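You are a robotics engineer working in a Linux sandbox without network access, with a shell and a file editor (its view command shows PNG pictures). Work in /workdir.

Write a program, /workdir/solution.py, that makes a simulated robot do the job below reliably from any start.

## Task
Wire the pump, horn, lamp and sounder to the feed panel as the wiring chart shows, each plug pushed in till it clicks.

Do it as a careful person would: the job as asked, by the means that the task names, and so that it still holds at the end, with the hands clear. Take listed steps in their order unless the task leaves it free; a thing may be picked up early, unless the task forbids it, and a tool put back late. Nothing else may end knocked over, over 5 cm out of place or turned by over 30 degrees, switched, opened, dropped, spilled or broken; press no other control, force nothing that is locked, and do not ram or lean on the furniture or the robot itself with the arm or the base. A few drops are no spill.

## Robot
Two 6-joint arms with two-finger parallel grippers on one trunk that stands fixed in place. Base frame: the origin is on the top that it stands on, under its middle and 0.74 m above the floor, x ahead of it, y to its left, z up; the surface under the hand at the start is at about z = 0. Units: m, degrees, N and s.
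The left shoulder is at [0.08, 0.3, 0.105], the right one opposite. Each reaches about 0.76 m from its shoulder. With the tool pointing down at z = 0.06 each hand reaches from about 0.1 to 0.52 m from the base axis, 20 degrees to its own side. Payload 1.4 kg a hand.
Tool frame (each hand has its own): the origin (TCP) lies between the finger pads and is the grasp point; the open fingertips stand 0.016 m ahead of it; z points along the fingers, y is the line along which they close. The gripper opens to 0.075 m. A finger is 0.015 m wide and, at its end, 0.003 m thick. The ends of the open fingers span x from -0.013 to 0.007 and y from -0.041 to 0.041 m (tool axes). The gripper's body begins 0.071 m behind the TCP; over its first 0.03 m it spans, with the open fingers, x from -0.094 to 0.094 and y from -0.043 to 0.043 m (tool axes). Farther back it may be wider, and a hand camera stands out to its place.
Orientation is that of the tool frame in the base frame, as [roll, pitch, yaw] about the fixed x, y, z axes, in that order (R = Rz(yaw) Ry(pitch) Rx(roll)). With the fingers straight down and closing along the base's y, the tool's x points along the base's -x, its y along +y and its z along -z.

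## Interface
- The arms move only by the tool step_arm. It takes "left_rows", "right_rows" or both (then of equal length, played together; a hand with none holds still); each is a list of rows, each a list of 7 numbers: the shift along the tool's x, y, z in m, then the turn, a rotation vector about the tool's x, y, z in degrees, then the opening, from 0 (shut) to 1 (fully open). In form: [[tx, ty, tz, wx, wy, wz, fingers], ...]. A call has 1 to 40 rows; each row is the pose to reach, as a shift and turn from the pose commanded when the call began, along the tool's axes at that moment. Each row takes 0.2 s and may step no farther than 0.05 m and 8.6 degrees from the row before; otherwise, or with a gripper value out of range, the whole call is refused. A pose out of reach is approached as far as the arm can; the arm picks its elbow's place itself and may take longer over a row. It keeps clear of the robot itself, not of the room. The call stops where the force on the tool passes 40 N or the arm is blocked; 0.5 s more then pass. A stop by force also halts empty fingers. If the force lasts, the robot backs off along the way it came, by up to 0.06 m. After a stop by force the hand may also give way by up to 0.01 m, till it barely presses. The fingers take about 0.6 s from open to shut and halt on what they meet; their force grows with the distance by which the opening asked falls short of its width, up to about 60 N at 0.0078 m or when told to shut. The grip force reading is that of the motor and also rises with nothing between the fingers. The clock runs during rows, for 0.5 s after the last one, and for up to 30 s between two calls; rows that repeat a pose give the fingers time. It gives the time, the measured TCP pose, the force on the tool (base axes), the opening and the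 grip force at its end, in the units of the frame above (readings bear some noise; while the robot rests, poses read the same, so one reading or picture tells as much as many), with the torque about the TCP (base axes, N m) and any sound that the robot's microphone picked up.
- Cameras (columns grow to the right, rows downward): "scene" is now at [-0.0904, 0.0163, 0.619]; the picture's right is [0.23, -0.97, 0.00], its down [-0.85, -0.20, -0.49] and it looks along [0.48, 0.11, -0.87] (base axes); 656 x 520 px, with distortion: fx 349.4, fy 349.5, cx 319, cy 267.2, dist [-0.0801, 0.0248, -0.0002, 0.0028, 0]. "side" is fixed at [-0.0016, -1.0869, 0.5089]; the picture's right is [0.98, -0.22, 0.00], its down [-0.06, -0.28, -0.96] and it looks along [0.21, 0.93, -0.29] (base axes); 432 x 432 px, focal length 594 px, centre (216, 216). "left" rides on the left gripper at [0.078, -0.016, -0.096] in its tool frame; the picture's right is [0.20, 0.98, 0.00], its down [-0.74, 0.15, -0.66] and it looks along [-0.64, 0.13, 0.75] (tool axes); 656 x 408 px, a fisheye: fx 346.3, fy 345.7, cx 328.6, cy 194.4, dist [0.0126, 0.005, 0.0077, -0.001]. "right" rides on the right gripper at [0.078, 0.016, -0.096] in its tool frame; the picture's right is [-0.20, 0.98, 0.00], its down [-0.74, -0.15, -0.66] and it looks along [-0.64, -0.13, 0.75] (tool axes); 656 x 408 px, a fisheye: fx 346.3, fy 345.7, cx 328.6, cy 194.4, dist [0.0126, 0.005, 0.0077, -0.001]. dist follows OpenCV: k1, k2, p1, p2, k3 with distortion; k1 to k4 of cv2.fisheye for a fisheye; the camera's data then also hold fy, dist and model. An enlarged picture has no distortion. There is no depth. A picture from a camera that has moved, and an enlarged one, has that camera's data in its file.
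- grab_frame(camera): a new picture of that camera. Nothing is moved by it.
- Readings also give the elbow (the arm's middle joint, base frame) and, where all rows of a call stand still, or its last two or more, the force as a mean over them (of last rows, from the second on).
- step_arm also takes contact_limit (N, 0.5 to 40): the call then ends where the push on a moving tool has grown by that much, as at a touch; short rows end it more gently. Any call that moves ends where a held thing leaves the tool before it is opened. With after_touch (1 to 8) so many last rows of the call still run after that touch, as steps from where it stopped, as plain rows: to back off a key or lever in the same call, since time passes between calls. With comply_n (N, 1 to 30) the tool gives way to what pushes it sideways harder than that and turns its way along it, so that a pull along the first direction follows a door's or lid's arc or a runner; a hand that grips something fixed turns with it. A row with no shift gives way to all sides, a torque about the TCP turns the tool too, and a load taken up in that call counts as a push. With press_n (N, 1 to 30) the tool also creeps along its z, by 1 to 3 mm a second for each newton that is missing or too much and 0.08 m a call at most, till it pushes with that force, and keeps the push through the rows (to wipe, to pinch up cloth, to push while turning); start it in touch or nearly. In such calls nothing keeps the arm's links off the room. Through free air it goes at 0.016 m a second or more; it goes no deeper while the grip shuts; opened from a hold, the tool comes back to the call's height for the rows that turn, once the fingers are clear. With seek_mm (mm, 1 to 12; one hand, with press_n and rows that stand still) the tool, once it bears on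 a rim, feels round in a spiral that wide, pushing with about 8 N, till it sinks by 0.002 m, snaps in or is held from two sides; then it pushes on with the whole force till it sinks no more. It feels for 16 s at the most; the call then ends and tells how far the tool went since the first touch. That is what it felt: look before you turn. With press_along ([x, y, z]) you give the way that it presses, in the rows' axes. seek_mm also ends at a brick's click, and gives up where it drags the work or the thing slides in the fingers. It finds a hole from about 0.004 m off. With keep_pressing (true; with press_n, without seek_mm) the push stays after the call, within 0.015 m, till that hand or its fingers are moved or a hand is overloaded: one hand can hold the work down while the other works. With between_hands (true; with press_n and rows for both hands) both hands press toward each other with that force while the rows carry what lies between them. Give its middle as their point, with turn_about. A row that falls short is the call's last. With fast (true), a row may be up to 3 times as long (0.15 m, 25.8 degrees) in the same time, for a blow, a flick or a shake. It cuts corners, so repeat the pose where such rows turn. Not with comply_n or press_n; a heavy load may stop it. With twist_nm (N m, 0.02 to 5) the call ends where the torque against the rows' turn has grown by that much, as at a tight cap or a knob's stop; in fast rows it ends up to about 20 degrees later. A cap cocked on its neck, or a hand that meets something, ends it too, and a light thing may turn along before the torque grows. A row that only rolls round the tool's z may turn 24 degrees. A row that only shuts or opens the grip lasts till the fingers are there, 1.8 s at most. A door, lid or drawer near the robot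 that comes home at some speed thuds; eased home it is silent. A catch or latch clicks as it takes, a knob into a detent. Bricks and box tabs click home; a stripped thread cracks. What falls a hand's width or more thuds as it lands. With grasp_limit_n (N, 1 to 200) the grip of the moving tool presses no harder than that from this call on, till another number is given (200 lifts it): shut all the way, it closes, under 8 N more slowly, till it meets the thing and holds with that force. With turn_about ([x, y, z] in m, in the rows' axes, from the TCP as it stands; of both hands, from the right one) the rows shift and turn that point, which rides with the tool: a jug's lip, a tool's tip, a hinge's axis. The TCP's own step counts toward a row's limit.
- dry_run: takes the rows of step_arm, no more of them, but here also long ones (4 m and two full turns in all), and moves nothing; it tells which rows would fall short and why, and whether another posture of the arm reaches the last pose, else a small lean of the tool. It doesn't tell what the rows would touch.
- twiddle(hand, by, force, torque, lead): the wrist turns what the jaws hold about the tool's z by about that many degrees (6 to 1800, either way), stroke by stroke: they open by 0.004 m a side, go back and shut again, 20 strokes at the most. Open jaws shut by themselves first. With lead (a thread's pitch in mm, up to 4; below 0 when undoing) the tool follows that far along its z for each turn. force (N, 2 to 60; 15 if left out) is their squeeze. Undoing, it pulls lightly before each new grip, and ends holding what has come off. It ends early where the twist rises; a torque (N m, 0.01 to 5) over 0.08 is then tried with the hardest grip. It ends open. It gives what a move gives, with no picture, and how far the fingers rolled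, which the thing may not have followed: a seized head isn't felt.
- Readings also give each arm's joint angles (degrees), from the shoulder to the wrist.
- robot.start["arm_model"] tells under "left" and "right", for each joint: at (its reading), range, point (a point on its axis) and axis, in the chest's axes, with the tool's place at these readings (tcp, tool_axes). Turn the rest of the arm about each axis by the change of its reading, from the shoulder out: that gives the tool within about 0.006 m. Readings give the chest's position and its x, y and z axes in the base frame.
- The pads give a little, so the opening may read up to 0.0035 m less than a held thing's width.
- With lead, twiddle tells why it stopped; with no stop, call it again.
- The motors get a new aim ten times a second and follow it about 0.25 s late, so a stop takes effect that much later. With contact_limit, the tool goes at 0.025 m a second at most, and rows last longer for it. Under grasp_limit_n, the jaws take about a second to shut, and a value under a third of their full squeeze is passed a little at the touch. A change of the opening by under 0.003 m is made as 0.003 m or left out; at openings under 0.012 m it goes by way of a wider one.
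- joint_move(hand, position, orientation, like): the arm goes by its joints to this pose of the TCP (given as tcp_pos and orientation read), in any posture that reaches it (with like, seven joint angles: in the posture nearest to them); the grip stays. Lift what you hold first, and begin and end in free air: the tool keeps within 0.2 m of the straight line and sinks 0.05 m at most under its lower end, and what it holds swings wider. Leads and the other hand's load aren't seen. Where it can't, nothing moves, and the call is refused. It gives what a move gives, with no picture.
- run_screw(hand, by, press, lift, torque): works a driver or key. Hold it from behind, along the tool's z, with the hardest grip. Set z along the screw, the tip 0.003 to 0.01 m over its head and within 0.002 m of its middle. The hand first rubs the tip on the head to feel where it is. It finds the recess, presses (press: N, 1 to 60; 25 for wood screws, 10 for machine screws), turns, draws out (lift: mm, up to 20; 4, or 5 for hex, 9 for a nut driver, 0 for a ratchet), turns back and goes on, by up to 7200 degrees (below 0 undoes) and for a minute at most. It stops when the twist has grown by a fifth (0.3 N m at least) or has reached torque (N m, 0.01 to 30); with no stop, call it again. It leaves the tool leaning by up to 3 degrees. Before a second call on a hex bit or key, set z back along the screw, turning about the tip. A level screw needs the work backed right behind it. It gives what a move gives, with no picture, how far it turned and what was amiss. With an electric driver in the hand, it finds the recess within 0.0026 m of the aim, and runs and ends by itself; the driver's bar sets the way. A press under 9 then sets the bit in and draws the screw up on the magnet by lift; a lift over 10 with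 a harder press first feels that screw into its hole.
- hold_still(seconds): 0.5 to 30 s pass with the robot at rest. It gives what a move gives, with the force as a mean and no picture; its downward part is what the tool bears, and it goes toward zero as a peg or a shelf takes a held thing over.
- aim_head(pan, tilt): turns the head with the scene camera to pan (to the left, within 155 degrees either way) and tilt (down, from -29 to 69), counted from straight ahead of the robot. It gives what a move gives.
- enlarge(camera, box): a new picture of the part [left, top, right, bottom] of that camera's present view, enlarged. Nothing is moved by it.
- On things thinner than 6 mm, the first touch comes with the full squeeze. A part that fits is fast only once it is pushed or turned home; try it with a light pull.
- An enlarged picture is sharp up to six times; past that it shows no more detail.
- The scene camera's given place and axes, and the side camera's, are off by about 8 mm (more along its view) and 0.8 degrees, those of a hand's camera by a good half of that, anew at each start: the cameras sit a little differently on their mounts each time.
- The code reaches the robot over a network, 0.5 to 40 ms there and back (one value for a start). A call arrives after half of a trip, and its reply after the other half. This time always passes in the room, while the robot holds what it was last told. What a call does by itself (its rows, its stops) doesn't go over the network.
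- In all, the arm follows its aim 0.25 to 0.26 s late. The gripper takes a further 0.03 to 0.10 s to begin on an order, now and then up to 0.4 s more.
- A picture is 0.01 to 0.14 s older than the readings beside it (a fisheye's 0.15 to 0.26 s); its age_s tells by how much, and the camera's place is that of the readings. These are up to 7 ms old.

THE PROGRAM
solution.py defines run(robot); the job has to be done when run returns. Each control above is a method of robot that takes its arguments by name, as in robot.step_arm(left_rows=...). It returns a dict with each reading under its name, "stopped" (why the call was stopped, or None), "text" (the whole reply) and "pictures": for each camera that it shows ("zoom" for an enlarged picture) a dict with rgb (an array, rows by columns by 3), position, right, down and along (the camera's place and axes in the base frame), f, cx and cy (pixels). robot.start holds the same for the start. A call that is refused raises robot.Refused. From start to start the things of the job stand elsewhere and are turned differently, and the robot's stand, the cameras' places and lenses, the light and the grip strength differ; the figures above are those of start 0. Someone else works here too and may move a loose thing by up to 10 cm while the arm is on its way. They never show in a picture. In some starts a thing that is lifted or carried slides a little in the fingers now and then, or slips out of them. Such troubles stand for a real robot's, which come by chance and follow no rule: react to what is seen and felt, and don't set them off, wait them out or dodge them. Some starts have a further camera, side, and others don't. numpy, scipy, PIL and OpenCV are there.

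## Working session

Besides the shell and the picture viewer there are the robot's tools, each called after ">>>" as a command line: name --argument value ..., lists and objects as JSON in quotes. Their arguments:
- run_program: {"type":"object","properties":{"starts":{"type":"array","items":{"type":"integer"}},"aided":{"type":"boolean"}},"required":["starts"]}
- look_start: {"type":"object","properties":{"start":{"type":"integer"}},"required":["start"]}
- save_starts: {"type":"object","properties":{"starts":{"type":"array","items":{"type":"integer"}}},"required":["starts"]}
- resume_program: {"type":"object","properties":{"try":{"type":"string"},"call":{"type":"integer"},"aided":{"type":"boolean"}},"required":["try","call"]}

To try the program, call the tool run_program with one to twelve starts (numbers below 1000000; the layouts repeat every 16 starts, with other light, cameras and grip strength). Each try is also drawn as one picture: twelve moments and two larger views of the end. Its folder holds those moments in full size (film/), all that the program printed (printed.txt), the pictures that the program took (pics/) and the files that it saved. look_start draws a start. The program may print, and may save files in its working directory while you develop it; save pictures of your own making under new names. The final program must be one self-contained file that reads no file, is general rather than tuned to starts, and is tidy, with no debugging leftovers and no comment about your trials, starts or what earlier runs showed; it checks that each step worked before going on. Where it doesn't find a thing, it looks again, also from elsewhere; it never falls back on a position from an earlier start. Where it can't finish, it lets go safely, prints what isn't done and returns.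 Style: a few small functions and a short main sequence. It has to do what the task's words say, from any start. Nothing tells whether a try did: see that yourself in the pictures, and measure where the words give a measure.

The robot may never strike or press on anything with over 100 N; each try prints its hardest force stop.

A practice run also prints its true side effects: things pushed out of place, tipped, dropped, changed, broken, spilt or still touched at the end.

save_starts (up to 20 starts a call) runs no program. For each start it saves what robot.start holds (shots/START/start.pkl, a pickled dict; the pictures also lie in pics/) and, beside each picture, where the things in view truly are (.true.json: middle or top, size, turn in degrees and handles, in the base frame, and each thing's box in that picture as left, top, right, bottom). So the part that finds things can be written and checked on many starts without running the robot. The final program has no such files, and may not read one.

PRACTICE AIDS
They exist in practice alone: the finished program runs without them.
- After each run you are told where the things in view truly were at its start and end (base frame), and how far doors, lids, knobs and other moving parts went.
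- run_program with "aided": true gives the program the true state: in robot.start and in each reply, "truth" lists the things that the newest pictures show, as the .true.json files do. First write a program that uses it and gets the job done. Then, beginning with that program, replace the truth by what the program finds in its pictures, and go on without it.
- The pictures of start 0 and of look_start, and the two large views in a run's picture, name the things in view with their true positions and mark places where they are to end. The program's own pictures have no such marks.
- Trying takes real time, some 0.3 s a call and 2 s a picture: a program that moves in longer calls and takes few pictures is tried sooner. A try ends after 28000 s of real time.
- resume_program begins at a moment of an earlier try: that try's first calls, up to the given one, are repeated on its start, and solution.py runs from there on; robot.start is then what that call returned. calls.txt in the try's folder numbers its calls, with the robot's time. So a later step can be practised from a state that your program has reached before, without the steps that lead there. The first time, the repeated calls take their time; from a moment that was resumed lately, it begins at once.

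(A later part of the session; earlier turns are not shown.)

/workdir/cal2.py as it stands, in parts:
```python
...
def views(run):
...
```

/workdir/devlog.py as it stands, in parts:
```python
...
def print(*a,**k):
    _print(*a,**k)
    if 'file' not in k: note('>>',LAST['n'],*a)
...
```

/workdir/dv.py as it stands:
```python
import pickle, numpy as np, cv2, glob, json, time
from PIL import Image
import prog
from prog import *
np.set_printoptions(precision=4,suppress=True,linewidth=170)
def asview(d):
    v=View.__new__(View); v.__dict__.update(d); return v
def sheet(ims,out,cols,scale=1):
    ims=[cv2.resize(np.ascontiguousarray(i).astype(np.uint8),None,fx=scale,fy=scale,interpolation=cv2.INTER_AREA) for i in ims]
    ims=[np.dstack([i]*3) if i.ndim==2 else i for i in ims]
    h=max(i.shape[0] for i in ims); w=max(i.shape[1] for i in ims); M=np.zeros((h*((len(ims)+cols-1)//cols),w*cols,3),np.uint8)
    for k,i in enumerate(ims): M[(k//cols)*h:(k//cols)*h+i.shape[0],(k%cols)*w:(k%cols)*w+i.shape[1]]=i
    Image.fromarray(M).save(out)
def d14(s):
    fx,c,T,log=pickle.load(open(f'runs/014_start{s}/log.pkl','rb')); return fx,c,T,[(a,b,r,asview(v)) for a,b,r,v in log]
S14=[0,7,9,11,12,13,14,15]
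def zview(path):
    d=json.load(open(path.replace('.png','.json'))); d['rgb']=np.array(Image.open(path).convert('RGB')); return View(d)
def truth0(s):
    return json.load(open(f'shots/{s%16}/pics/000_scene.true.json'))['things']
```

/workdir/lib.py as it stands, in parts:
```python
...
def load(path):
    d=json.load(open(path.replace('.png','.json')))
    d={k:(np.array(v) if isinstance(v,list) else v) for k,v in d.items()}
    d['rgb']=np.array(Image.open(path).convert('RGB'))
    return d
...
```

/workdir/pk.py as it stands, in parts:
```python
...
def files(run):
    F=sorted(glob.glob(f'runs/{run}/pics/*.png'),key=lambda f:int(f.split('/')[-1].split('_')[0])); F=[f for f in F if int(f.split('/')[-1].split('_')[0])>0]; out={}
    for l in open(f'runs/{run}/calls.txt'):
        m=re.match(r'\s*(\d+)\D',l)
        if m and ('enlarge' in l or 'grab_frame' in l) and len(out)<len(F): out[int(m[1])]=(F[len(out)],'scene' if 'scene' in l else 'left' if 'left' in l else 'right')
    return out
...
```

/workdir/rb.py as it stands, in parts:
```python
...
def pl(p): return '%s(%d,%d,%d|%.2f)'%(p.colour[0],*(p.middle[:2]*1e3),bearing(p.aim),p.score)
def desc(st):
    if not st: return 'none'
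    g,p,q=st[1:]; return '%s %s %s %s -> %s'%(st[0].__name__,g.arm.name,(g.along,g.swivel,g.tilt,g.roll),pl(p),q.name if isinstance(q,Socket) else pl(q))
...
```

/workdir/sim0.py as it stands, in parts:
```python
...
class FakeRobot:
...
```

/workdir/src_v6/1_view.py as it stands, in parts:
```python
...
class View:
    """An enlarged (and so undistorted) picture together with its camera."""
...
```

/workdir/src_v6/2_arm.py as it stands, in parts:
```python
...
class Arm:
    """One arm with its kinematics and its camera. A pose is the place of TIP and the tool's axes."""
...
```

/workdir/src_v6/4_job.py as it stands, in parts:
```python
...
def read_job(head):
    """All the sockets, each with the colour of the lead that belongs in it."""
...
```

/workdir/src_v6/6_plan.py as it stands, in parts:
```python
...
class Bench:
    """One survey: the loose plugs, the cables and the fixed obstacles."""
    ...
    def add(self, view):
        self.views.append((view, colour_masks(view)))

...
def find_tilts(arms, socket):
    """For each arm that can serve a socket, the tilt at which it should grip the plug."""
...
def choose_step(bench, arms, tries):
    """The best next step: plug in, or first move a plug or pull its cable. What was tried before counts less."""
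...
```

>>> run_program --starts '[100,101,102,103,104,105,106,107,108,109,110,111]' --aided false

```text
start 100: the program ran to its end; ended at 1062 s after 841 calls; force stops 0; side effects: none; picture: runs/030_start100/film.png
truly, at the start (base frame, m): orange lead middle [0.226, -0.04, 0.007]; orange plug middle [0.226, 0.202, 0.007], turned 166.0 degrees; orange plug middle [0.256, -0.282, 0.007], turned 6.0 degrees; grey lead middle [0.135, 0.068, 0.003]; grey plug middle [0.151, 0.313, 0.008], turned -4.0 degrees; grey plug middle [0.12, -0.176, 0.008], turned 176.0 degrees; brown lead middle [0.308, 0.053, 0.004]; brown plug middle [0.249, 0.289, 0.007], turned 22.0 degrees; brown plug middle [0.331, -0.189, 0.007], turned -178.0 degrees; purple lead middle [0.261, 0.102, 0.003]; purple plug middle [0.323, 0.338, 0.008], turned 173.0 degrees; purple plug middle [0.192, -0.133, 0.008], turned -14.0 degrees; yellow fuse middle [0.36, -0.415, 0.022], turned -90.0 degrees; red fuse middle [0.36, -0.455, 0.022], turned -90.0 degrees; blue fuse middle [0.36, -0.495, 0.022], turned -90.0 degrees; fuse rack middle [0.36, -0.495, 0.011], turned 0.0 degrees
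truly, at the end (base frame, m): orange lead middle [0.238, 0.171, 0.016]; orange plug middle [0.36, 0.21, 0.034], turned 89.0 degrees; orange plug middle [0.36, 0.092, 0.034], turned 91.0 degrees; grey lead middle [0.24, -0.059, 0.015]; grey plug middle [0.36, 0.044, 0.034], turned 93.0 degrees; grey plug middle [0.36, -0.17, 0.033], turned -41.0 degrees; brown lead middle [0.274, 0.175, 0.012]; brown plug middle [0.36, 0.33, 0.034], turned -91.0 degrees; brown plug middle [0.36, -0.004, 0.033], turned -82.0 degrees; purple lead middle [0.25, -0.153, 0.012]; purple plug middle [0.36, -0.052, 0.034], turned -92.0 degrees; purple plug middle [0.36, -0.29, 0.034], turned -89.0 degrees; new blue valve middle [0.005, 0.61, 0.013], turned -90.0 degrees; new red valve middle [0.075, 0.61, 0.013], turned -90.0 degrees; white rocker switch middle [0.19, -0.565, 0.017], turned -98.0 degrees; blue rocker switch middle [0.19, -0.507, 0.017], turned -94.0 degrees
Starting afresh: the left arm was stopped: stopped in row 6 (left hand): the held thing left the tool; the commanded pose is now the measured one.
All plugs are seated.

start 101: the program ran to its end; ended at 1386 s after 938 calls; force stops 0; side effects: none; picture: runs/030_start101/film.png
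truly, at the start (base frame, m): orange lead middle [0.275, -0.101, 0.003]; orange plug middle [0.289, 0.143, 0.008], turned -3.0 degrees; orange plug middle [0.262, -0.346, 0.008], turned 177.0 degrees; grey lead middle [0.217, 0.054, 0.003]; grey plug middle [0.236, 0.298, 0.008], turned -4.0 degrees; grey plug middle [0.199, -0.19, 0.008], turned 176.0 degrees; brown lead middle [0.348, -0.091, 0.003]; brown plug middle [0.369, 0.152, 0.008], turned -5.0 degrees; brown plug middle [0.327, -0.335, 0.008], turned 175.0 degrees; purple lead middle [0.383, 0.065, 0.003]; purple plug middle [0.401, 0.309, 0.008], turned -4.0 degrees; purple plug middle [0.367, -0.18, 0.008], turned 176.0 degrees; yellow fuse middle [0.41, -0.465, 0.022], turned -90.0 degrees; red fuse middle [0.41, -0.505, 0.022], turned -90.0 degrees; blue fuse middle [0.41, -0.545, 0.022], turned -90.0 degrees; fuse rack middle [0.41, -0.545, 0.011], turned 0.0 degrees
truly, at the end (base frame, m): orange lead middle [0.306, 0.135, 0.013]; orange plug middle [0.41, 0.16, 0.034], turned -92.0 degrees; orange plug middle [0.41, 0.042, 0.034], turned 90.0 degrees; grey lead middle [0.291, -0.109, 0.015]; grey plug middle [0.41, -0.006, 0.034], turned -92.0 degrees; grey plug middle [0.41, -0.22, 0.034], turned -90.0 degrees; brown lead middle [0.315, 0.114, 0.016]; brown plug middle [0.41, 0.28, 0.034], turned -91.0 degrees; brown plug middle [0.41, -0.054, 0.034], turned -89.0 degrees; purple lead middle [0.294, -0.218, 0.014]; purple plug middle [0.41, -0.102, 0.034], turned 90.0 degrees; purple plug middle [0.41, -0.34, 0.034], turned -85.0 degrees; deck wash pump middle [0.172, 0.73, 0.065], turned -90.0 degrees; new blue valve middle [0.055, 0.56, 0.013], turned -90.0 degrees; new red valve middle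 [0.125, 0.56, 0.013], turned -90.0 degrees; black pump head middle [0.125, 0.9, 0.02], turned 0.0 degrees
All plugs are seated.

start 102: the program ran to its end; ended at 1116 s after 805 calls; force stops 0; side effects: none; picture: runs/030_start102/film.png
truly, at the start (base frame, m): orange lead middle [0.303, -0.098, 0.004]; orange plug middle [0.323, 0.146, 0.007], turned 177.0 degrees; orange plug middle [0.273, -0.341, 0.007], turned -5.0 degrees; grey lead middle [0.215, 0.1, 0.003]; grey plug middle [0.253, 0.342, 0.008], turned -9.0 degrees; grey plug middle [0.178, -0.142, 0.008], turned 171.0 degrees; brown lead middle [0.33, -0.017, 0.003]; brown plug middle [0.313, 0.227, 0.008], turned -177.0 degrees; brown plug middle [0.349, -0.261, 0.008], turned 2.0 degrees; purple lead middle [0.152, 0.019, 0.003]; purple plug middle [0.165, 0.263, 0.008], turned -3.0 degrees; purple plug middle [0.14, -0.226, 0.008], turned 177.0 degrees; yellow fuse middle [0.36, -0.415, 0.022], turned -90.0 degrees; red fuse middle [0.36, -0.455, 0.022], turned -90.0 degrees; blue fuse middle [0.36, -0.495, 0.022], turned -90.0 degrees; fuse rack middle [0.36, -0.495, 0.011], turned 0.0 degrees
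truly, at the end (base frame, m): orange lead middle [0.234, 0.153, 0.015]; orange plug middle [0.36, 0.21, 0.034], turned 91.0 degrees; orange plug middle [0.36, 0.092, 0.034], turned 91.0 degrees; grey lead middle [0.241, -0.055, 0.014]; grey plug middle [0.36, 0.044, 0.034], turned -93.0 degrees; grey plug middle [0.36, -0.17, 0.034], turned -87.0 degrees; brown lead middle [0.266, 0.164, 0.014]; brown plug middle [0.36, 0.33, 0.034], turned -90.0 degrees; brown plug middle [0.36, -0.004, 0.034], turned -90.0 degrees; purple lead middle [0.243, -0.169, 0.015]; purple plug middle [0.36, -0.052, 0.034], turned 90.0 degrees; purple plug middle [0.36, -0.29, 0.034], turned 88.0 degrees; deck wash pump middle [0.122, 0.78, 0.065], turned -90.0 degrees; new blue valve middle [0.005, 0.61, 0.013], turned -90.0 degrees; new red valve middle [0.075, 0.61, 0.013], turned -90.0 degrees; green scrap tray middle [0.195, 0.59, 0.013], turned -90.0 degrees
All plugs are seated.

start 103: the program ran to its end; ended at 1377 s after 1098 calls; force stops 0; side effects: none; picture: runs/030_start103/film.png
truly, at the start (base frame, m): orange lead middle [0.335, 0.022, 0.003]; orange plug middle [0.342, 0.267, 0.008], turned -1.0 degrees; orange plug middle [0.33, -0.223, 0.008], turned -2.0 degrees; grey lead middle [0.128, 0.025, 0.003]; grey plug middle [0.129, 0.27, 0.008], turned 0.0 degrees; grey plug middle [0.127, -0.22, 0.008], turned 180.0 degrees; brown lead middle [0.275, -0.013, 0.003]; brown plug middle [0.291, 0.231, 0.008], turned -4.0 degrees; brown plug middle [0.258, -0.257, 0.008], turned 176.0 degrees; purple lead middle [0.283, 0.124, 0.004]; purple plug middle [0.278, 0.368, 0.007], turned -1.0 degrees; purple plug middle [0.339, -0.11, 0.007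], turned -155.0 degrees; yellow fuse middle [0.36, -0.415, 0.022], turned -90.0 degrees; red fuse middle [0.36, -0.455, 0.022], turned -90.0 degrees; blue fuse middle [0.36, -0.495, 0.022], turned -90.0 degrees; fuse rack middle [0.36, -0.495, 0.011], turned 0.0 degrees
truly, at the end (base frame, m): orange lead middle [0.239, 0.127, 0.012]; orange plug middle [0.36, 0.21, 0.034], turned 91.0 degrees; orange plug middle [0.36, 0.092, 0.034], turned 88.0 degrees; grey lead middle [0.273, -0.019, 0.022]; grey plug middle [0.36, 0.044, 0.034], turned -91.0 degrees; grey plug middle [0.36, -0.169, 0.034], turned -91.0 degrees; brown lead middle [0.277, 0.14, 0.02]; brown plug middle [0.36, 0.33, 0.034], turned -90.0 degrees; brown plug middle [0.36, -0.004, 0.034], turned -87.0 degrees; purple lead middle [0.274, -0.122, 0.016]; purple plug middle [0.36, -0.052, 0.034], turned -91.0 degrees; purple plug middle [0.36, -0.29, 0.034], turned -90.0 degrees; deck wash pump middle [0.122, 0.78, 0.065], turned -90.0 degrees; new blue valve middle [0.005, 0.61, 0.013], turned -90.0 degrees; new red valve middle [0.075, 0.61, 0.013], turned -90.0 degrees; white rocker switch middle [0.19, -0.565, 0.017], turned -98.0 degrees
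Starting afresh: the brown lead is not where it was seen.
All plugs are seated.

start 104: the program ran to its end; ended at 885 s after 586 calls; force stops 0; side effects: none; picture: runs/030_start104/film.png
truly, at the start (base frame, m): orange lead middle [0.249, -0.018, 0.005]; orange plug middle [0.299, 0.22, 0.007], turned -7.0 degrees; orange plug middle [0.195, -0.256, 0.007], turned 170.0 degrees; grey lead middle [0.12, -0.098, 0.003]; grey plug middle [0.113, 0.147, 0.008], turned 2.0 degrees; grey plug middle [0.128, -0.343, 0.008], turned -178.0 degrees; brown lead middle [0.261, 0.055, 0.007]; brown plug middle [0.251, 0.298, 0.007], turned -173.0 degrees; brown plug middle [0.261, -0.188, 0.007], turned 1.0 degrees; purple lead middle [0.226, 0.148, 0.005]; purple plug middle [0.172, 0.387, 0.007], turned -167.0 degrees; purple plug middle [0.293, -0.087, 0.008], turned 32.0 degrees; yellow fuse middle [0.31, -0.415, 0.022], turned -90.0 degrees; red fuse middle [0.31, -0.455, 0.022], turned -90.0 degrees; blue fuse middle [0.31, -0.495, 0.022], turned -90.0 degrees; fuse rack middle [0.31, -0.495, 0.011], turned 0.0 degrees
truly, at the end (base frame, m): orange lead middle [0.191, 0.121, 0.016]; orange plug middle [0.31, 0.21, 0.034], turned -90.0 degrees; orange plug middle [0.31, 0.092, 0.034], turned -89.0 degrees; grey lead middle [0.166, -0.114, 0.01]; grey plug middle [0.31, 0.044, 0.034], turned -101.0 degrees; grey plug middle [0.125, -0.347, 0.007], turned 3.0 degrees; brown lead middle [0.217, 0.162, 0.011]; brown plug middle [0.31, 0.33, 0.034], turned -87.0 degrees; brown plug middle [0.309, -0.004, 0.034], turned -88.0 degrees; purple lead middle [0.193, -0.172, 0.015]; purple plug middle [0.31, -0.052, 0.034], turned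 -95.0 degrees; purple plug middle [0.31, -0.29, 0.034], turned 91.0 degrees; green scrap tray middle [0.145, 0.59, 0.013], turned -90.0 degrees; white rocker switch middle [0.14, -0.565, 0.017], turned -98.0 degrees; blue rocker switch middle [0.14, -0.507, 0.017], turned -94.0 degrees; green rocker switch middle [0.218, -0.565, 0.017], turned -86.0 degrees
Giving up: no loose plug can be reached.
Not done: the grey plug in the device of row 2

start 105: the program ran to its end; ended at 1829 s after 967 calls; force stops 0; side effects: none; picture: runs/030_start105/film.png
truly, at the start (base frame, m): orange lead middle [0.231, -0.131, 0.003]; orange plug middle [0.221, 0.113, 0.008], turned 2.0 degrees; orange plug middle [0.241, -0.376, 0.008], turned -178.0 degrees; grey lead middle [0.148, -0.087, 0.003]; grey plug middle [0.166, 0.157, 0.008], turned -4.0 degrees; brown lead middle [0.34, 0.026, 0.003]; brown plug middle [0.344, 0.271, 0.008], turned -1.0 degrees; brown plug middle [0.337, -0.219, 0.008], turned 179.0 degrees; purple lead middle [0.275, -0.029, 0.003]; purple plug middle [0.259, 0.215, 0.008], turned 4.0 degrees; purple plug middle [0.293, -0.273, 0.008], turned -176.0 degrees; yellow fuse middle [0.36, -0.465, 0.022], turned -90.0 degrees; red fuse middle [0.36, -0.505, 0.022], turned -90.0 degrees; blue fuse middle [0.36, -0.545, 0.022], turned -90.0 degrees; fuse rack middle [0.36, -0.545, 0.011], turned 0.0 degrees; green fuse middle [0.36, -0.585, 0.022], turned -90.0 degrees
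truly, at the end (base frame, m): orange lead middle [0.26, 0.051, 0.016]; orange plug middle [0.36, 0.16, 0.034], turned 103.0 degrees; orange plug middle [0.36, 0.041, 0.034], turned 92.0 degrees; grey lead middle [0.192, -0.154, 0.01]; grey plug middle [0.36, -0.007, 0.034], turned 94.0 degrees; grey plug middle [0.104, -0.377, 0.007], turned -11.0 degrees; brown lead middle [0.266, 0.118, 0.013]; brown plug middle [0.36, 0.28, 0.034], turned -91.0 degrees; brown plug middle [0.36, -0.054, 0.034], turned -90.0 degrees; purple lead middle [0.247, -0.215, 0.024]; purple plug middle [0.36, -0.102, 0.034], turned 90.0 degrees; purple plug middle [0.36, -0.34, 0.034], turned 90.0 degrees; deck wash pump middle [0.122, 0.73, 0.065], turned -90.0 degrees; new blue valve middle [0.005, 0.56, 0.013], turned -90.0 degrees; new red valve middle [0.075, 0.56, 0.013], turned -90.0 degrees; white rocker switch middle [0.19, -0.615, 0.017], turned -98.0 degrees
Starting afresh: the socket's ring cannot be made out.
Starting afresh: the purple plug cannot be made out.
Starting afresh: the fingers do not hold the grey lead as they should.
Giving up: no loose plug can be reached.
Not done: the grey plug in the device of row 2

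start 106: the program ran to its end; ended at 1933 s after 1227 calls; force stops 0; side effects: none; picture: runs/030_start106/film.png
truly, at the start (base frame, m): orange lead middle [0.294, 0.034, 0.007]; orange plug middle [0.335, 0.276, 0.007], turned -9.0 degrees; orange plug middle [0.263, -0.21, 0.007], turned 173.0 degrees; grey lead middle [0.141, 0.239, 0.003]; grey plug middle [0.204, 0.475, 0.008], turned -15.0 degrees; grey plug middle [0.079, 0.002, 0.008], turned 165.0 degrees; brown lead middle [0.322, 0.133, 0.004]; brown plug middle [0.292, 0.375, 0.007], turned 6.0 degrees; brown plug middle [0.322, -0.11, 0.007], turned 168.0 degrees; purple lead middle [0.261, 0.239, 0.003]; purple plug middle [0.258, 0.483, 0.008], turned 1.0 degrees; purple plug middle [0.265, -0.006, 0.008], turned -179.0 degrees; yellow fuse middle [0.36, -0.315, 0.022], turned -90.0 degrees; red fuse middle [0.36, -0.355, 0.022], turned -90.0 degrees; blue fuse middle [0.36, -0.395, 0.022], turned -90.0 degrees; fuse rack middle [0.36, -0.395, 0.011], turned 0.0 degrees
truly, at the end (base frame, m): orange lead middle [0.26, 0.186, 0.019]; orange plug middle [0.36, 0.31, 0.034], turned -88.0 degrees; orange plug middle [0.359, 0.191, 0.034], turned -88.0 degrees; grey lead middle [0.239, 0.038, 0.017]; grey plug middle [0.36, 0.144, 0.034], turned -91.0 degrees; grey plug middle [0.36, -0.07, 0.034], turned -86.0 degrees; brown lead middle [0.265, 0.263, 0.017]; brown plug middle [0.36, 0.43, 0.034], turned -90.0 degrees; brown plug middle [0.36, 0.096, 0.034], turned -89.0 degrees; purple lead middle [0.243, -0.072, 0.014]; purple plug middle [0.36, 0.048, 0.034], turned 94.0 degrees; purple plug middle [0.36, -0.19, 0.034], turned 89.0 degrees; green scrap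 tray middle [0.195, 0.69, 0.013], turned -90.0 degrees; white rocker switch middle [0.19, -0.465, 0.017], turned -98.0 degrees; blue rocker switch middle [0.19, -0.407, 0.017], turned -94.0 degrees; green rocker switch middle [0.268, -0.465, 0.017], turned -86.0 degrees
Starting afresh: the brown plug cannot be made out.
Starting afresh: the brown plug cannot be made out.
Starting afresh: a pose is out of the right arm's reach.
Starting afresh: the fingers do not hold the purple lead as they should.
Starting afresh: a pose is out of the right arm's reach.
Starting afresh: a pose is out of the right arm's reach.
All plugs are seated.

start 107: the program ran to its end; ended at 1052 s after 721 calls; force stops 1, the hardest at 56 N; side effects: none; picture: runs/030_start107/film.png
truly, at the start (base frame, m): orange lead middle [0.386, -0.003, 0.003]; orange plug middle [0.377, 0.242, 0.008], turned 2.0 degrees; orange plug middle [0.396, -0.248, 0.008], turned -178.0 degrees; grey lead middle [0.205, -0.022, 0.003]; grey plug middle [0.212, 0.221, 0.008], turned 2.0 degrees; grey plug middle [0.232, -0.264, 0.008], turned -166.0 degrees; brown lead middle [0.35, -0.009, 0.003]; brown plug middle [0.344, 0.235, 0.008], turned 1.0 degrees; brown plug middle [0.356, -0.254, 0.008], turned -179.0 degrees; purple lead middle [0.203, -0.1, 0.005]; purple plug middle [0.261, 0.137, 0.007], turned 170.0 degrees; purple plug middle [0.167, -0.34, 0.007], turned 2.0 degrees; yellow fuse middle [0.41, -0.465, 0.022], turned -90.0 degrees; red fuse middle [0.41, -0.505, 0.022], turned -90.0 degrees; blue fuse middle [0.41, -0.545, 0.022], turned -90.0 degrees; fuse rack middle [0.41, -0.545, 0.011], turned 0.0 degrees
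truly, at the end (base frame, m): orange lead middle [0.288, 0.081, 0.015]; orange plug middle [0.41, 0.16, 0.034], turned 91.0 degrees; orange plug middle [0.41, 0.042, 0.034], turned 88.0 degrees; grey lead middle [0.289, -0.123, 0.016]; grey plug middle [0.41, -0.007, 0.034], turned -89.0 degrees; grey plug middle [0.409, -0.219, 0.034], turned -93.0 degrees; brown lead middle [0.316, 0.115, 0.012]; brown plug middle [0.41, 0.28, 0.034], turned -91.0 degrees; brown plug middle [0.41, -0.054, 0.034], turned -89.0 degrees; purple lead middle [0.294, -0.215, 0.015]; purple plug middle [0.41, -0.102, 0.034], turned 91.0 degrees; purple plug middle [0.41, -0.34, 0.034], turned 89.0 degrees; deck wash pump middle [0.172, 0.73, 0.065], turned -90.0 degrees; new blue valve middle [0.055, 0.56, 0.013], turned -90.0 degrees; new red valve middle [0.125, 0.56, 0.013], turned -90.0 degrees; white rocker switch middle [0.24, -0.615, 0.017], turned -98.0 degrees
Starting afresh: a pose is out of the right arm's reach.
Starting afresh: a pose is out of the right arm's reach.
Starting afresh: the purple lead is not where it was seen.
Starting afresh: the right arm fell short of its aim.
All plugs are seated.

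start 108: the program ran to its end; ended at 890 s after 693 calls; force stops 0; side effects: none; picture: runs/030_start108/film.png
truly, at the start (base frame, m): orange lead middle [0.332, -0.133, 0.003]; orange plug middle [0.366, 0.109, 0.008], turned -9.0 degrees; orange plug middle [0.297, -0.376, 0.008], turned 174.0 degrees; grey lead middle [0.171, -0.031, 0.003]; grey plug middle [0.173, 0.214, 0.008], turned 0.0 degrees; grey plug middle [0.169, -0.276, 0.008], turned 180.0 degrees; brown lead middle [0.358, 0.057, 0.004]; brown plug middle [0.369, 0.3, 0.007], turned -4.0 degrees; brown plug middle [0.406, -0.177, 0.007], turned -154.0 degrees; purple lead middle [0.232, -0.081, 0.003]; purple plug middle [0.252, 0.163, 0.008], turned -5.0 degrees; purple plug middle [0.212, -0.325, 0.008], turned 175.0 degrees; yellow fuse middle [0.41, -0.465, 0.022], turned -90.0 degrees; red fuse middle [0.41, -0.505, 0.022], turned -90.0 degrees; blue fuse middle [0.41, -0.545, 0.022], turned -90.0 degrees; fuse rack middle [0.41, -0.545, 0.011], turned 0.0 degrees
truly, at the end (base frame, m): orange lead middle [0.285, 0.09, 0.013]; orange plug middle [0.41, 0.16, 0.034], turned 90.0 degrees; orange plug middle [0.41, 0.042, 0.033], turned 86.0 degrees; grey lead middle [0.29, -0.112, 0.015]; grey plug middle [0.41, -0.006, 0.033], turned 93.0 degrees; grey plug middle [0.41, -0.22, 0.034], turned 89.0 degrees; brown lead middle [0.314, 0.116, 0.016]; brown plug middle [0.41, 0.28, 0.034], turned -90.0 degrees; brown plug middle [0.41, -0.054, 0.034], turned -90.0 degrees; purple lead middle [0.293, -0.222, 0.016]; purple plug middle [0.41, -0.102, 0.034], turned -90.0 degrees; purple plug middle [0.41, -0.34, 0.034], turned -89.0 degrees; deck wash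 pump middle [0.172, 0.73, 0.065], turned -90.0 degrees; new blue valve middle [0.055, 0.56, 0.013], turned -90.0 degrees; white rocker switch middle [0.24, -0.615, 0.017], turned -98.0 degrees; blue rocker switch middle [0.24, -0.557, 0.017], turned -94.0 degrees
All plugs are seated.

start 109: the program ran to its end; ended at 950 s after 811 calls; force stops 0; side effects: none; picture: runs/030_start109/film.png
truly, at the start (base frame, m): orange lead middle [0.388, -0.134, 0.003]; orange plug middle [0.376, 0.111, 0.008], turned 3.0 degrees; orange plug middle [0.4, -0.378, 0.008], turned -177.0 degrees; grey lead middle [0.165, 0.017, 0.003]; grey plug middle [0.196, 0.26, 0.008], turned -7.0 degrees; grey plug middle [0.135, -0.226, 0.008], turned 173.0 degrees; brown lead middle [0.352, -0.043, 0.003]; brown plug middle [0.333, 0.201, 0.008], turned 4.0 degrees; brown plug middle [0.372, -0.287, 0.008], turned 5.0 degrees; purple lead middle [0.336, 0.089, 0.004]; purple plug middle [0.298, 0.33, 0.007], turned 8.0 degrees; purple plug middle [0.411, -0.142, 0.007], turned -156.0 degrees; yellow fuse middle [0.41, -0.465, 0.022], turned -90.0 degrees; red fuse middle [0.41, -0.505, 0.022], turned -90.0 degrees; blue fuse middle [0.41, -0.545, 0.022], turned -90.0 degrees; fuse rack middle [0.41, -0.545, 0.011], turned 0.0 degrees
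truly, at the end (base frame, m): orange lead middle [0.285, 0.099, 0.016]; orange plug middle [0.41, 0.16, 0.034], turned -91.0 degrees; orange plug middle [0.41, 0.042, 0.034], turned -89.0 degrees; grey lead middle [0.29, -0.113, 0.015]; grey plug middle [0.41, -0.006, 0.034], turned -93.0 degrees; grey plug middle [0.41, -0.22, 0.034], turned -89.0 degrees; brown lead middle [0.314, 0.115, 0.014]; brown plug middle [0.41, 0.28, 0.034], turned 91.0 degrees; brown plug middle [0.41, -0.054, 0.034], turned 87.0 degrees; purple lead middle [0.302, -0.239, 0.014]; purple plug middle [0.41, -0.102, 0.034], turned -90.0 degrees; purple plug middle [0.41, -0.34, 0.034], turned -89.0 degrees; deck wash pump middle [0.172, 0.73, 0.065], turned -90.0 degrees; new blue valve middle [0.055, 0.56, 0.013], turned -90.0 degrees; black pump head middle [0.125, 0.9, 0.02], turned 0.0 degrees; white rocker switch middle [0.24, -0.615, 0.017], turned -98.0 degrees
All plugs are seated.

start 110: the program ran to its end; ended at 1532 s after 1101 calls; force stops 0; side effects: none; picture: runs/030_start110/film.png
truly, at the start (base frame, m): orange lead middle [0.3, 0.022, 0.015]; orange plug middle [0.295, 0.265, 0.007], turned -180.0 degrees; orange plug middle [0.33, -0.213, 0.062], turned -37.0 degrees; grey lead middle [0.131, -0.091, 0.003]; grey plug middle [0.097, 0.151, 0.008], turned 8.0 degrees; grey plug middle [0.166, -0.333, 0.008], turned -172.0 degrees; brown lead middle [0.27, -0.095, 0.003]; brown plug middle [0.237, 0.148, 0.008], turned 7.0 degrees; brown plug middle [0.304, -0.337, 0.008], turned 5.0 degrees; purple lead middle [0.165, 0.114, 0.003]; purple plug middle [0.172, 0.358, 0.008], turned -2.0 degrees; purple plug middle [0.158, -0.131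, 0.008], turned 178.0 degrees; yellow fuse middle [0.31, -0.415, 0.022], turned -90.0 degrees; red fuse middle [0.31, -0.455, 0.022], turned -90.0 degrees; blue fuse middle [0.31, -0.495, 0.022], turned -90.0 degrees; fuse rack middle [0.31, -0.495, 0.011], turned 0.0 degrees
truly, at the end (base frame, m): orange lead middle [0.21, 0.103, 0.017]; orange plug middle [0.31, 0.21, 0.034], turned -91.0 degrees; orange plug middle [0.31, 0.092, 0.034], turned -89.0 degrees; grey lead middle [0.19, -0.06, 0.015]; grey plug middle [0.31, 0.044, 0.034], turned 92.0 degrees; grey plug middle [0.31, -0.17, 0.034], turned 88.0 degrees; brown lead middle [0.212, 0.162, 0.02]; brown plug middle [0.31, 0.33, 0.034], turned 91.0 degrees; brown plug middle [0.31, -0.004, 0.034], turned 87.0 degrees; purple lead middle [0.192, -0.166, 0.016]; purple plug middle [0.31, -0.052, 0.034], turned -90.0 degrees; purple plug middle [0.31, -0.29, 0.034], turned -90.0 degrees; deck wash pump middle [0.072, 0.78, 0.065], turned -90.0 degrees; new red valve middle [0.025, 0.61, 0.013], turned -90.0 degrees; new blue valve middle [-0.045, 0.61, 0.013], turned -90.0 degrees; green scrap tray middle [0.145, 0.59, 0.013], turned -90.0 degrees
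Starting afresh: a pose is out of the right arm's reach.
Starting afresh: a pose is out of the right arm's reach.
Starting afresh: a pose is out of the left arm's reach.
Starting afresh: the fingers do not hold the brown lead as they should.
Starting afresh: the socket's ring cannot be made out.
All plugs are seated.

start 111: the program ran to its end; ended at 1212 s after 933 calls; force stops 0; side effects: none; picture: runs/030_start111/film.png
truly, at the start (base frame, m): orange lead middle [0.27, 0.074, 0.003]; orange plug middle [0.281, 0.319, 0.008], turned -2.0 degrees; orange plug middle [0.261, -0.17, 0.008], turned 178.0 degrees; grey lead middle [0.132, 0.011, 0.003]; grey plug middle [0.14, 0.256, 0.008], turned -2.0 degrees; grey plug middle [0.125, -0.233, 0.008], turned 178.0 degrees; brown lead middle [0.299, -0.146, 0.003]; brown plug middle [0.342, 0.095, 0.008], turned -10.0 degrees; brown plug middle [0.256, -0.387, 0.008], turned 170.0 degrees; purple lead middle [0.226, 0.026, 0.003]; purple plug middle [0.232, 0.271, 0.008], turned -1.0 degrees; purple plug middle [0.22, -0.218, 0.008], turned 178.0 degrees; yellow fuse middle [0.36, -0.465, 0.022], turned -90.0 degrees; red fuse middle [0.36, -0.505, 0.022], turned -90.0 degrees; blue fuse middle [0.36, -0.545, 0.022], turned -90.0 degrees; fuse rack middle [0.36, -0.545, 0.011], turned 0.0 degrees
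truly, at the end (base frame, m): orange lead middle [0.236, 0.105, 0.015]; orange plug middle [0.36, 0.16, 0.034], turned 91.0 degrees; orange plug middle [0.36, 0.042, 0.034], turned 91.0 degrees; grey lead middle [0.238, -0.113, 0.02]; grey plug middle [0.36, -0.006, 0.034], turned 91.0 degrees; grey plug middle [0.36, -0.22, 0.034], turned 90.0 degrees; brown lead middle [0.266, 0.115, 0.013]; brown plug middle [0.36, 0.28, 0.034], turned -90.0 degrees; brown plug middle [0.36, -0.054, 0.034], turned -87.0 degrees; purple lead middle [0.245, -0.217, 0.013]; purple plug middle [0.36, -0.102, 0.035], turned -87.0 degrees; purple plug middle [0.36, -0.34, 0.034], turned -89.0 degrees; new blue valve middle [0.005, 0.56, 0.013], turned -90.0 degrees; new red valve middle [0.075, 0.56, 0.013], turned -90.0 degrees; black pump head middle [0.075, 0.9, 0.02], turned 0.0 degrees; white rocker switch middle [0.19, -0.615, 0.017], turned -98.0 degrees
Starting afresh: the fingers did not get round the grey plug.
Starting afresh: a pose is out of the left arm's reach.
All plugs are seated.
```

View /workdir/runs/030_start104/film.png

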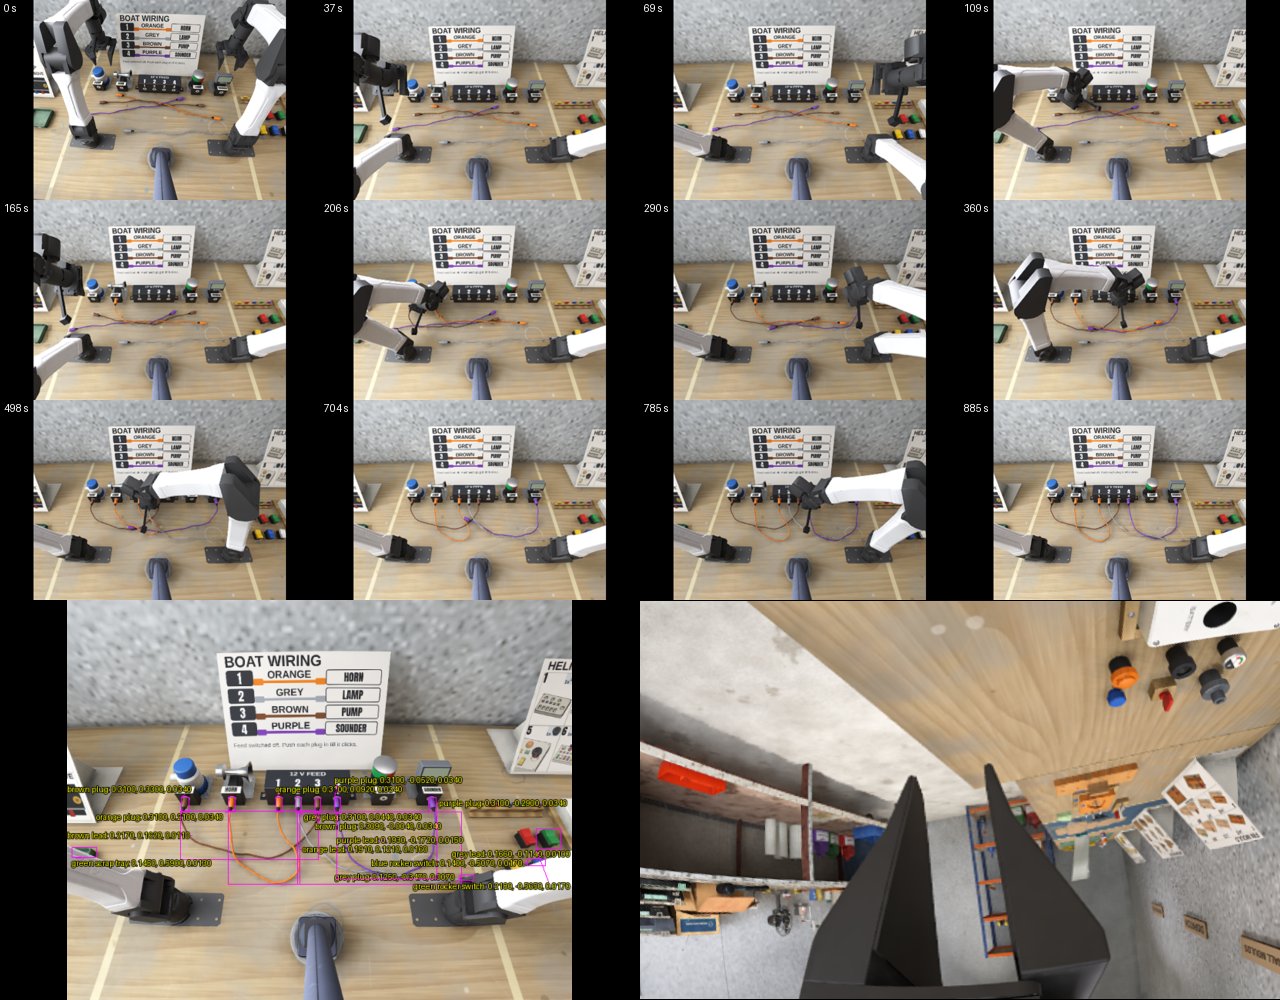

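```bash
cd /workdir; cat pk.py; cat show.py; tail -30 runs/030_start104/calls.txt | cut -c1-200; ls runs/030_start104/pics | tail -20
```

```text
# pictures by call number: cols scale RUN@n,n
import glob,re,sys,cv2,json,numpy as np
from PIL import Image
from t5 import sheet
def files(run):
    F=sorted(glob.glob(f'runs/{run}/pics/*.png'),key=lambda f:int(f.split('/')[-1].split('_')[0])); F=[f for f in F if int(f.split('/')[-1].split('_')[0])>0]; out={}
    for l in open(f'runs/{run}/calls.txt'):
        m=re.match(r'\s*(\d+)\D',l)
        if m and ('enlarge' in l or 'grab_frame' in l) and len(out)<len(F): out[int(m[1])]=(F[len(out)],'scene' if 'scene' in l else 'left' if 'left' in l else 'right')
    return out
if __name__=='__main__':
    ims=[]
    for a in sys.argv[3:]:
        run,_,ns=a.partition('@'); F=files(run)
        for n in ns.split(','):
            k=max(k for k in F if k<=int(n)); im=np.array(Image.open(F[k][0]).convert('RGB')); hsv=cv2.cvtColor(im,cv2.COLOR_RGB2HSV)
            print(run,k,F[k][1],np.median(hsv.reshape(-1,3),0),np.median(im.reshape(-1,3),0)); cv2.putText(im,f'{run[4:]} {k}',(5,30),0,1,(255,0,0),2); ims.append(im)
    sheet(ims,'pics/a.png',int(sys.argv[1]),float(sys.argv[2]))
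import sys
from t5 import *
def getlog(run): return pickle.load(open(f'runs/{run}/log.pkl','rb'))
def view_of(d):
    v=asview(d); v.rgb=cv2.imdecode(d['rgb'],1); return v
def show(run,a,b,cols=4,scale=0.5):
    ims={}
    for e in getlog(run):
        if e[0] not in('plug','ring') or not a<=e[1]<=b: continue
        v=view_of(e[2]); im=ims.setdefault(e[1],v.rgb.copy())
        if e[0]=='plug': draw(v,Plug(**e[6]),im)
        else: drawring(v,e[6],im)
        cv2.putText(im,str(e[1]),(5,30),0,1,(255,0,0),2)
    sheet(list(ims.values()),'pics/a.png',cols,scale)
if __name__=='__main__': show(sys.argv[1],int(sys.argv[2]),int(sys.argv[3]),*([int(sys.argv[4]),float(sys.argv[5])] if len(sys.argv)>4 else []))
557 790.1 s step_arm
558 791.5 s step_arm
559 792.6 s step_arm
560 793.7 s step_arm
561 794.8 s step_arm
562 796.9 s step_arm
563 798.1 s step_arm
564 798.8 s step_arm
565 800.9 s step_arm
566 801.0 s dry_run
567 805.5 s step_arm
568 811.8 s step_arm
569 811.8 s enlarge
570 811.9 s enlarge
571 821.2 s step_arm
572 827.0 s step_arm
573 827.0 s enlarge
574 835.6 s step_arm
575 838.1 s step_arm
576 838.1 s enlarge
577 844.0 s step_arm
578 850.3 s step_arm
579 856.4 s step_arm
580 862.1 s step_arm
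581 862.1 s enlarge
582 870.8 s step_arm
583 873.1 s step_arm
584 873.1 s enlarge
585 878.9 s step_arm
586 885.3 s step_arm
590_zoom.json
590_zoom.png
591_zoom.json
591_zoom.png
596_zoom.json
596_zoom.png
599_zoom.json
599_zoom.png
618_zoom.json
618_zoom.png
619_zoom.json
619_zoom.png
623_zoom.json
623_zoom.png
626_zoom.json
626_zoom.png
631_zoom.json
631_zoom.png
635_zoom.json
635_zoom.png
```

```bash
cd /workdir && python3 pk.py 3 0.8 030_start104@569,570,573,576,581,584; cat runs/030_start104/pics/618_zoom.json; tail -40 runs/030_start105/calls.txt | grep -n enlarge
```

```text
030_start104 569 right [ 17.  62. 180.] [180. 158. 134.]
030_start104 570 right [ 17.  71. 161.] [160. 139. 111.]
030_start104 573 right [ 17.  68. 190.] [190. 166. 138.]
030_start104 576 right [ 17.  66. 202.] [201. 175. 146.]
030_start104 581 right [ 18.  69. 152.] [152. 134. 108.]
030_start104 584 right [ 18.  72. 155.] [154. 136. 107.]
{"position": [-0.0842, 0.0, 0.6234], "right": [0.0002, -1.0, 0.0], "down": [-0.8381, -0.0002, -0.5456], "along": [0.5456, 0.0001, -0.8381], "f": 660.3, "cx": 610.8, "cy": 147.8, "age_s": 0.031}5:932 1676.3 s enlarge
6:933 1676.4 s enlarge
9:936 1691.5 s enlarge
12:939 1702.5 s enlarge
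17:944 1726.7 s enlarge
20:947 1737.7 s enlarge
23:950 1755.3 s enlarge
24:951 1755.4 s enlarge
27:954 1770.3 s enlarge
30:957 1781.2 s enlarge
35:962 1805.3 s enlarge
38:965 1816.3 s enlarge
```

View /workdir/pics/a.png

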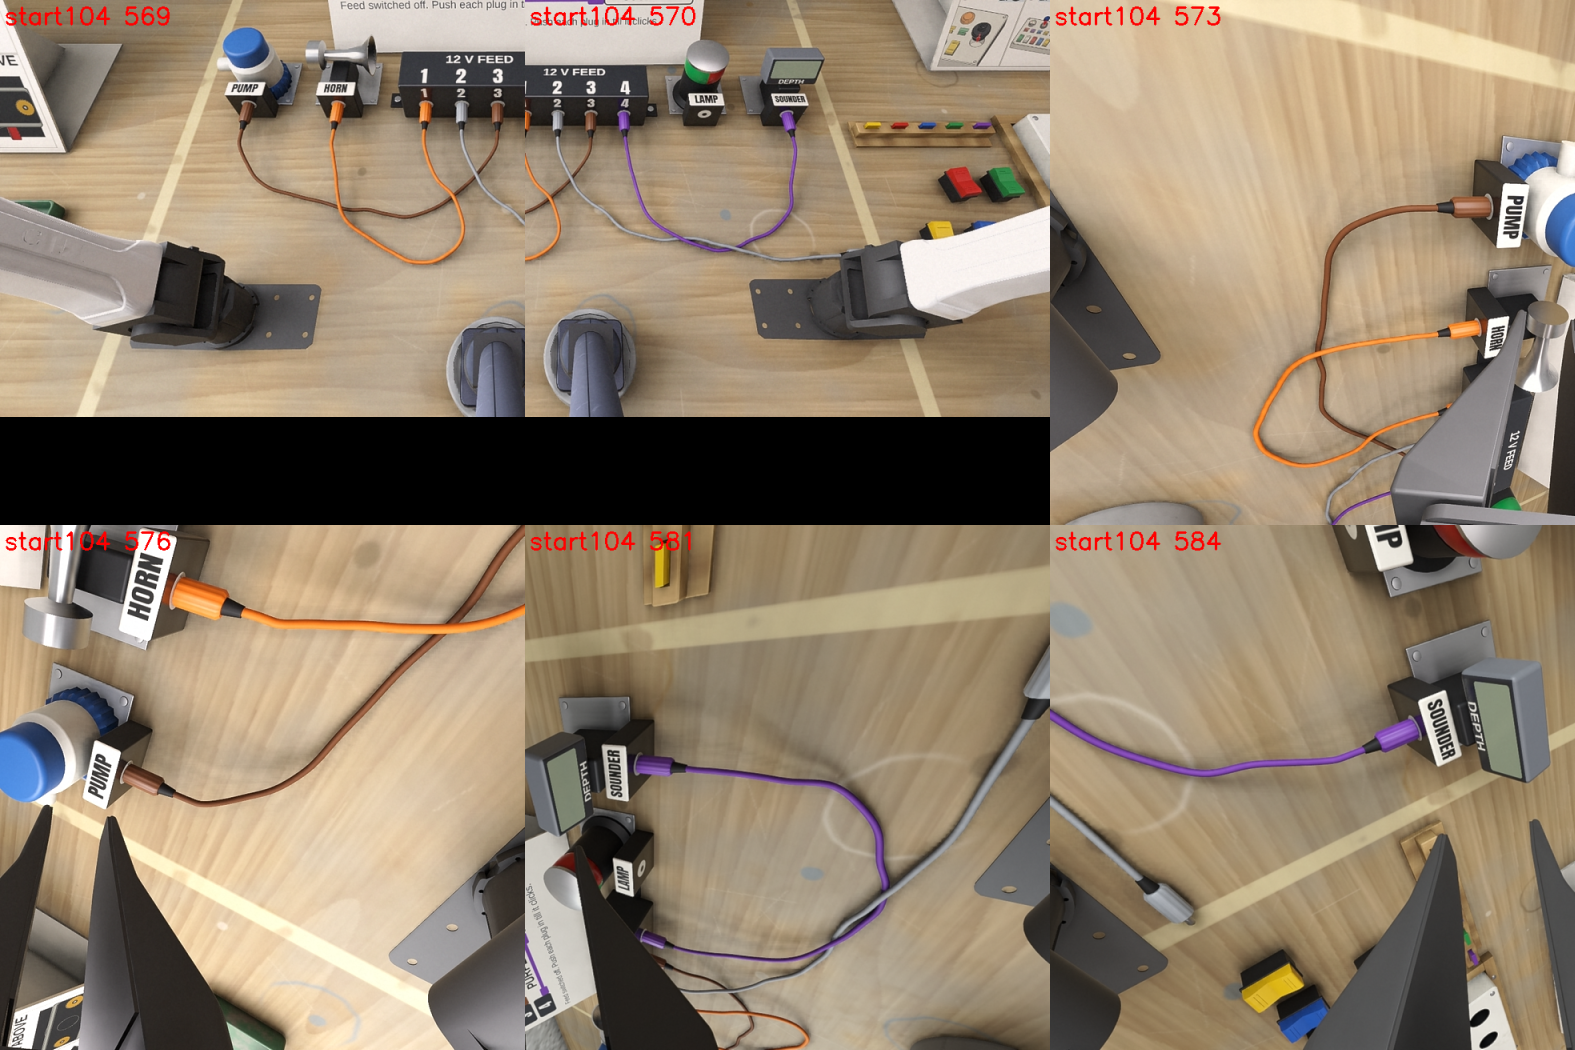

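```bash
cd /workdir && cat sim0.py | head -40; cat > rq.py <<'EOF'
# rebuild a Bench from the pictures of a plain run:  RUN@call
from rb import *
import json
from PIL import Image
from pk import files
def pic(f):
    d=json.load(open(f[:-4]+'.json')); d['rgb']=np.array(Image.open(f).convert('RGB')); return d
def is_head(d): return d['position'][2]>.55 and d['position'][0]<0
def requick(run,n,seated=None,hands=True):
    F=files(run); K=sorted(F); P={k:pic(F[k][0]) for k in K if k<=n+16}
    g=[int(l.split()[0]) for l in open(f'runs/{run}/calls.txt') if 'grab_frame' in l][-1]
    class H:
        def __init__(s,ks): s.ks=list(ks)
        def look(s,*a): return View(P[s.ks.pop(0)])
    S=read_job(H([k for k in K if k>g]))
    r=FakeRobot(int(run.split('start')[1])%16); arms=[Arm(r,k) for k in ('left','right')]
    for s in S: s.tilts=find_tilts(arms,s); s.seated=True
    pair=max(k for k in P if k<=n and k+1 in P and is_head(P[k]) and is_head(P[k+1]) and k-1 not in P)
    def again(self,arms):
        for k in P:
            if hands and pair+1<k<pair+17 and not is_head(P[k]): self.add(View(P[k]))
    Bench.look_again=again
    return Bench(H([pair,pair+1]),arms,S,[]),arms,pair
def surveys(run):
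    F=files(run); P={k:json.load(open(F[k][0][:-4]+'.json')) for k in F}
    return [k for k in P if k+1 in P and is_head(P[k]) and is_head(P[k+1]) and k-1 not in P and k+2 not in P]
if __name__=='__main__':
    ims=[]
    for a in sys.argv[1:]:
        run,_,n=a.partition('@')
        for n in map(int,n.split(',')) if n else surveys(run):
            b,arms,k=requick(run,n); t=time.time()
            print(run,k,len(b.views),''.join(s.colour[0] if s.seated else '-' for s in b.sockets),[pl(p) for P in b.plugs.values() for p in P],end=' ')
            print(desc(prog.choose_step(b,arms,Counter())),'%.0fs'%(time.time()-t),flush=True)
            ims+=[v.rgb for v,m in b.views[:2]]
    sheet(ims,'pics/a.png',4,0.6)
EOF
python3 rq.py 030_start104
```

```text
from dv import *
class FakeRobot:
    def __init__(s,n): s.start=pickle.load(open(f'shots/{n}/start.pkl','rb'))
def world(n):
    T=truth0(n); rack=[t for t in T if 'rack' in t['name']][0]['centre']; fx=rack[0]+.015; c=rack[1]+.515
    ys=dict(zip(['pump','horn','1','2','3','4','lamp','sounder'],c+np.array([.31,.19,.072,.024,-.024,-.072,-.19,-.31])))
    S=[]
    for f,col,d in (('1','orange','horn'),('2','grey','lamp'),('3','brown','pump'),('4','purple','sounder')):
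        S+=[Socket('feed'+f,np.array([fx,ys[f],.035]),col,True),Socket(d,np.array([fx,ys[d],.035]),col)]
    P=[]
    for t in T:
        if t['name'].endswith('plug'):
            lead=[l for l in T if l['name']==t['name'].replace('plug','lead')][0]
            cc=min(np.array(lead['corners']),key=lambda k:length(k-t['centre'])); a=unit((t['centre']-cc)*[1,1,0])
            P.append(Plug(t['name'].split()[0],np.array(t['centre'])-.014*a,a,1))
    b=Bench.__new__(Bench); b.sockets=S; b.middle=np.array([fx,c,.035]); b.boxes=obstacles(S,b.middle); b.plugs=P; b.clutter=lambda p,c:0
    r=FakeRobot(n); return b,[Arm(r,k) for k in ('left','right')]
if __name__=='__main__':
    for n in range(16):
        b,arms=world(n); out=[]
        for p in b.plugs:
            cs=[cheapest(plugging_grasps(arms,s),p,b)[0] for s in b.sockets if s.colour==p.colour]
            out.append('%s(%d,%d,%d)%s'%(p.colour[0],p.middle[0]*100,p.middle[1]*100,bearing(p.aim),''.join('-' if c==np.inf else k for c,k in zip(cs,'FD'))))
        print(n,'x%.2f c%.2f'%tuple(b.middle[:2]),''.join({(1,1):'B',(1,0):'L',(0,1):'R',(0,0):'?'}[tuple(int(socket_roll(a,s) is not None) for a in arms)] for s in sorted(b.sockets,key=lambda s:-s.place[1])),' '.join(out))
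030_start104 68 2 -------- ['o(295,216,82|1.00)', 'o(191,-267,-97|1.00)', 'g(107,142,90|1.00)', 'g(123,-355,-90|0.64)', 'b(247,294,97|1.00)', 'b(256,-198,-90|0.98)', 'p(167,383,97|0.99)', 'p(289,-95,-67|0.89)'] plug_in right (0.0055, 0, 35, -8) o(295,216,82|1.00) -> the device of row 1 3s
030_start104 133 2 -o------ ['o(200,-221,-97|1.00)', 'g(108,141,90|1.00)', 'g(123,-355,-90|0.64)', 'b(246,300,75|0.99)', 'b(257,-181,-75|0.98)', 'p(164,398,105|0.99)', 'p(258,-82,-59|0.88)'] plug_in left (0.0055, 0, 28, 0) b(246,300,75|0.99) -> the device of row 3 1s
030_start104 201 2 -o---b-- ['o(200,-221,-97|1.00)', 'g(108,141,90|1.00)', 'g(123,-355,-90|0.64)', 'b(222,-95,-75|0.85)', 'p(164,398,105|0.99)', 'p(258,-82,-59|0.89)'] plug_in right (0.0055, 20, 28, 0) p(258,-82,-59|0.89) -> the device of row 4 1s
030_start104 260 2 -o---b-p ['o(203,-221,-90|0.98)', 'g(107,140,90|1.00)', 'g(123,-355,-90|0.64)', 'b(227,-97,-75|0.96)', 'p(178,111,105|0.92)'] plug_in left (0.0055, 0, 35, 0) b(227,-97,-75|0.96) -> feed 3 1s
030_start104 317 2 -o--bb-p ['o(206,-203,-75|1.00)', 'g(107,142,90|1.00)', 'g(123,-355,-90|0.64)', 'p(177,117,82|1.00)'] plug_in left (0.0055, 0, 35, 0) o(206,-203,-75|1.00) -> feed 1 1s
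030_start104 376 2 oo--bb-p ['g(107,142,90|1.00)', 'g(123,-355,-90|0.64)', 'p(177,119,82|0.82)'] plug_in right (0.0055, 0, 35, 0) g(107,142,90|1.00) -> feed 2 1s
030_start104 432 6 oog-bb-p ['g(114,-358,-90|1.00)', 'p(179,117,75|0.95)'] pull_cable left (0, 180, 30, 0) p(168,-69,96|1.00) -> p(168,-149,96|1.00) 1s
030_start104 496 6 oog-bb-p ['g(115,-351,-90|1.00)', 'p(223,46,67|0.92)'] plug_in right (0.0055, 0, 35, 0) p(223,46,67|0.92) -> feed 4 1s
030_start104 569 6 oog-bbpp ['g(113,-349,-90|1.00)'] none 1s
```

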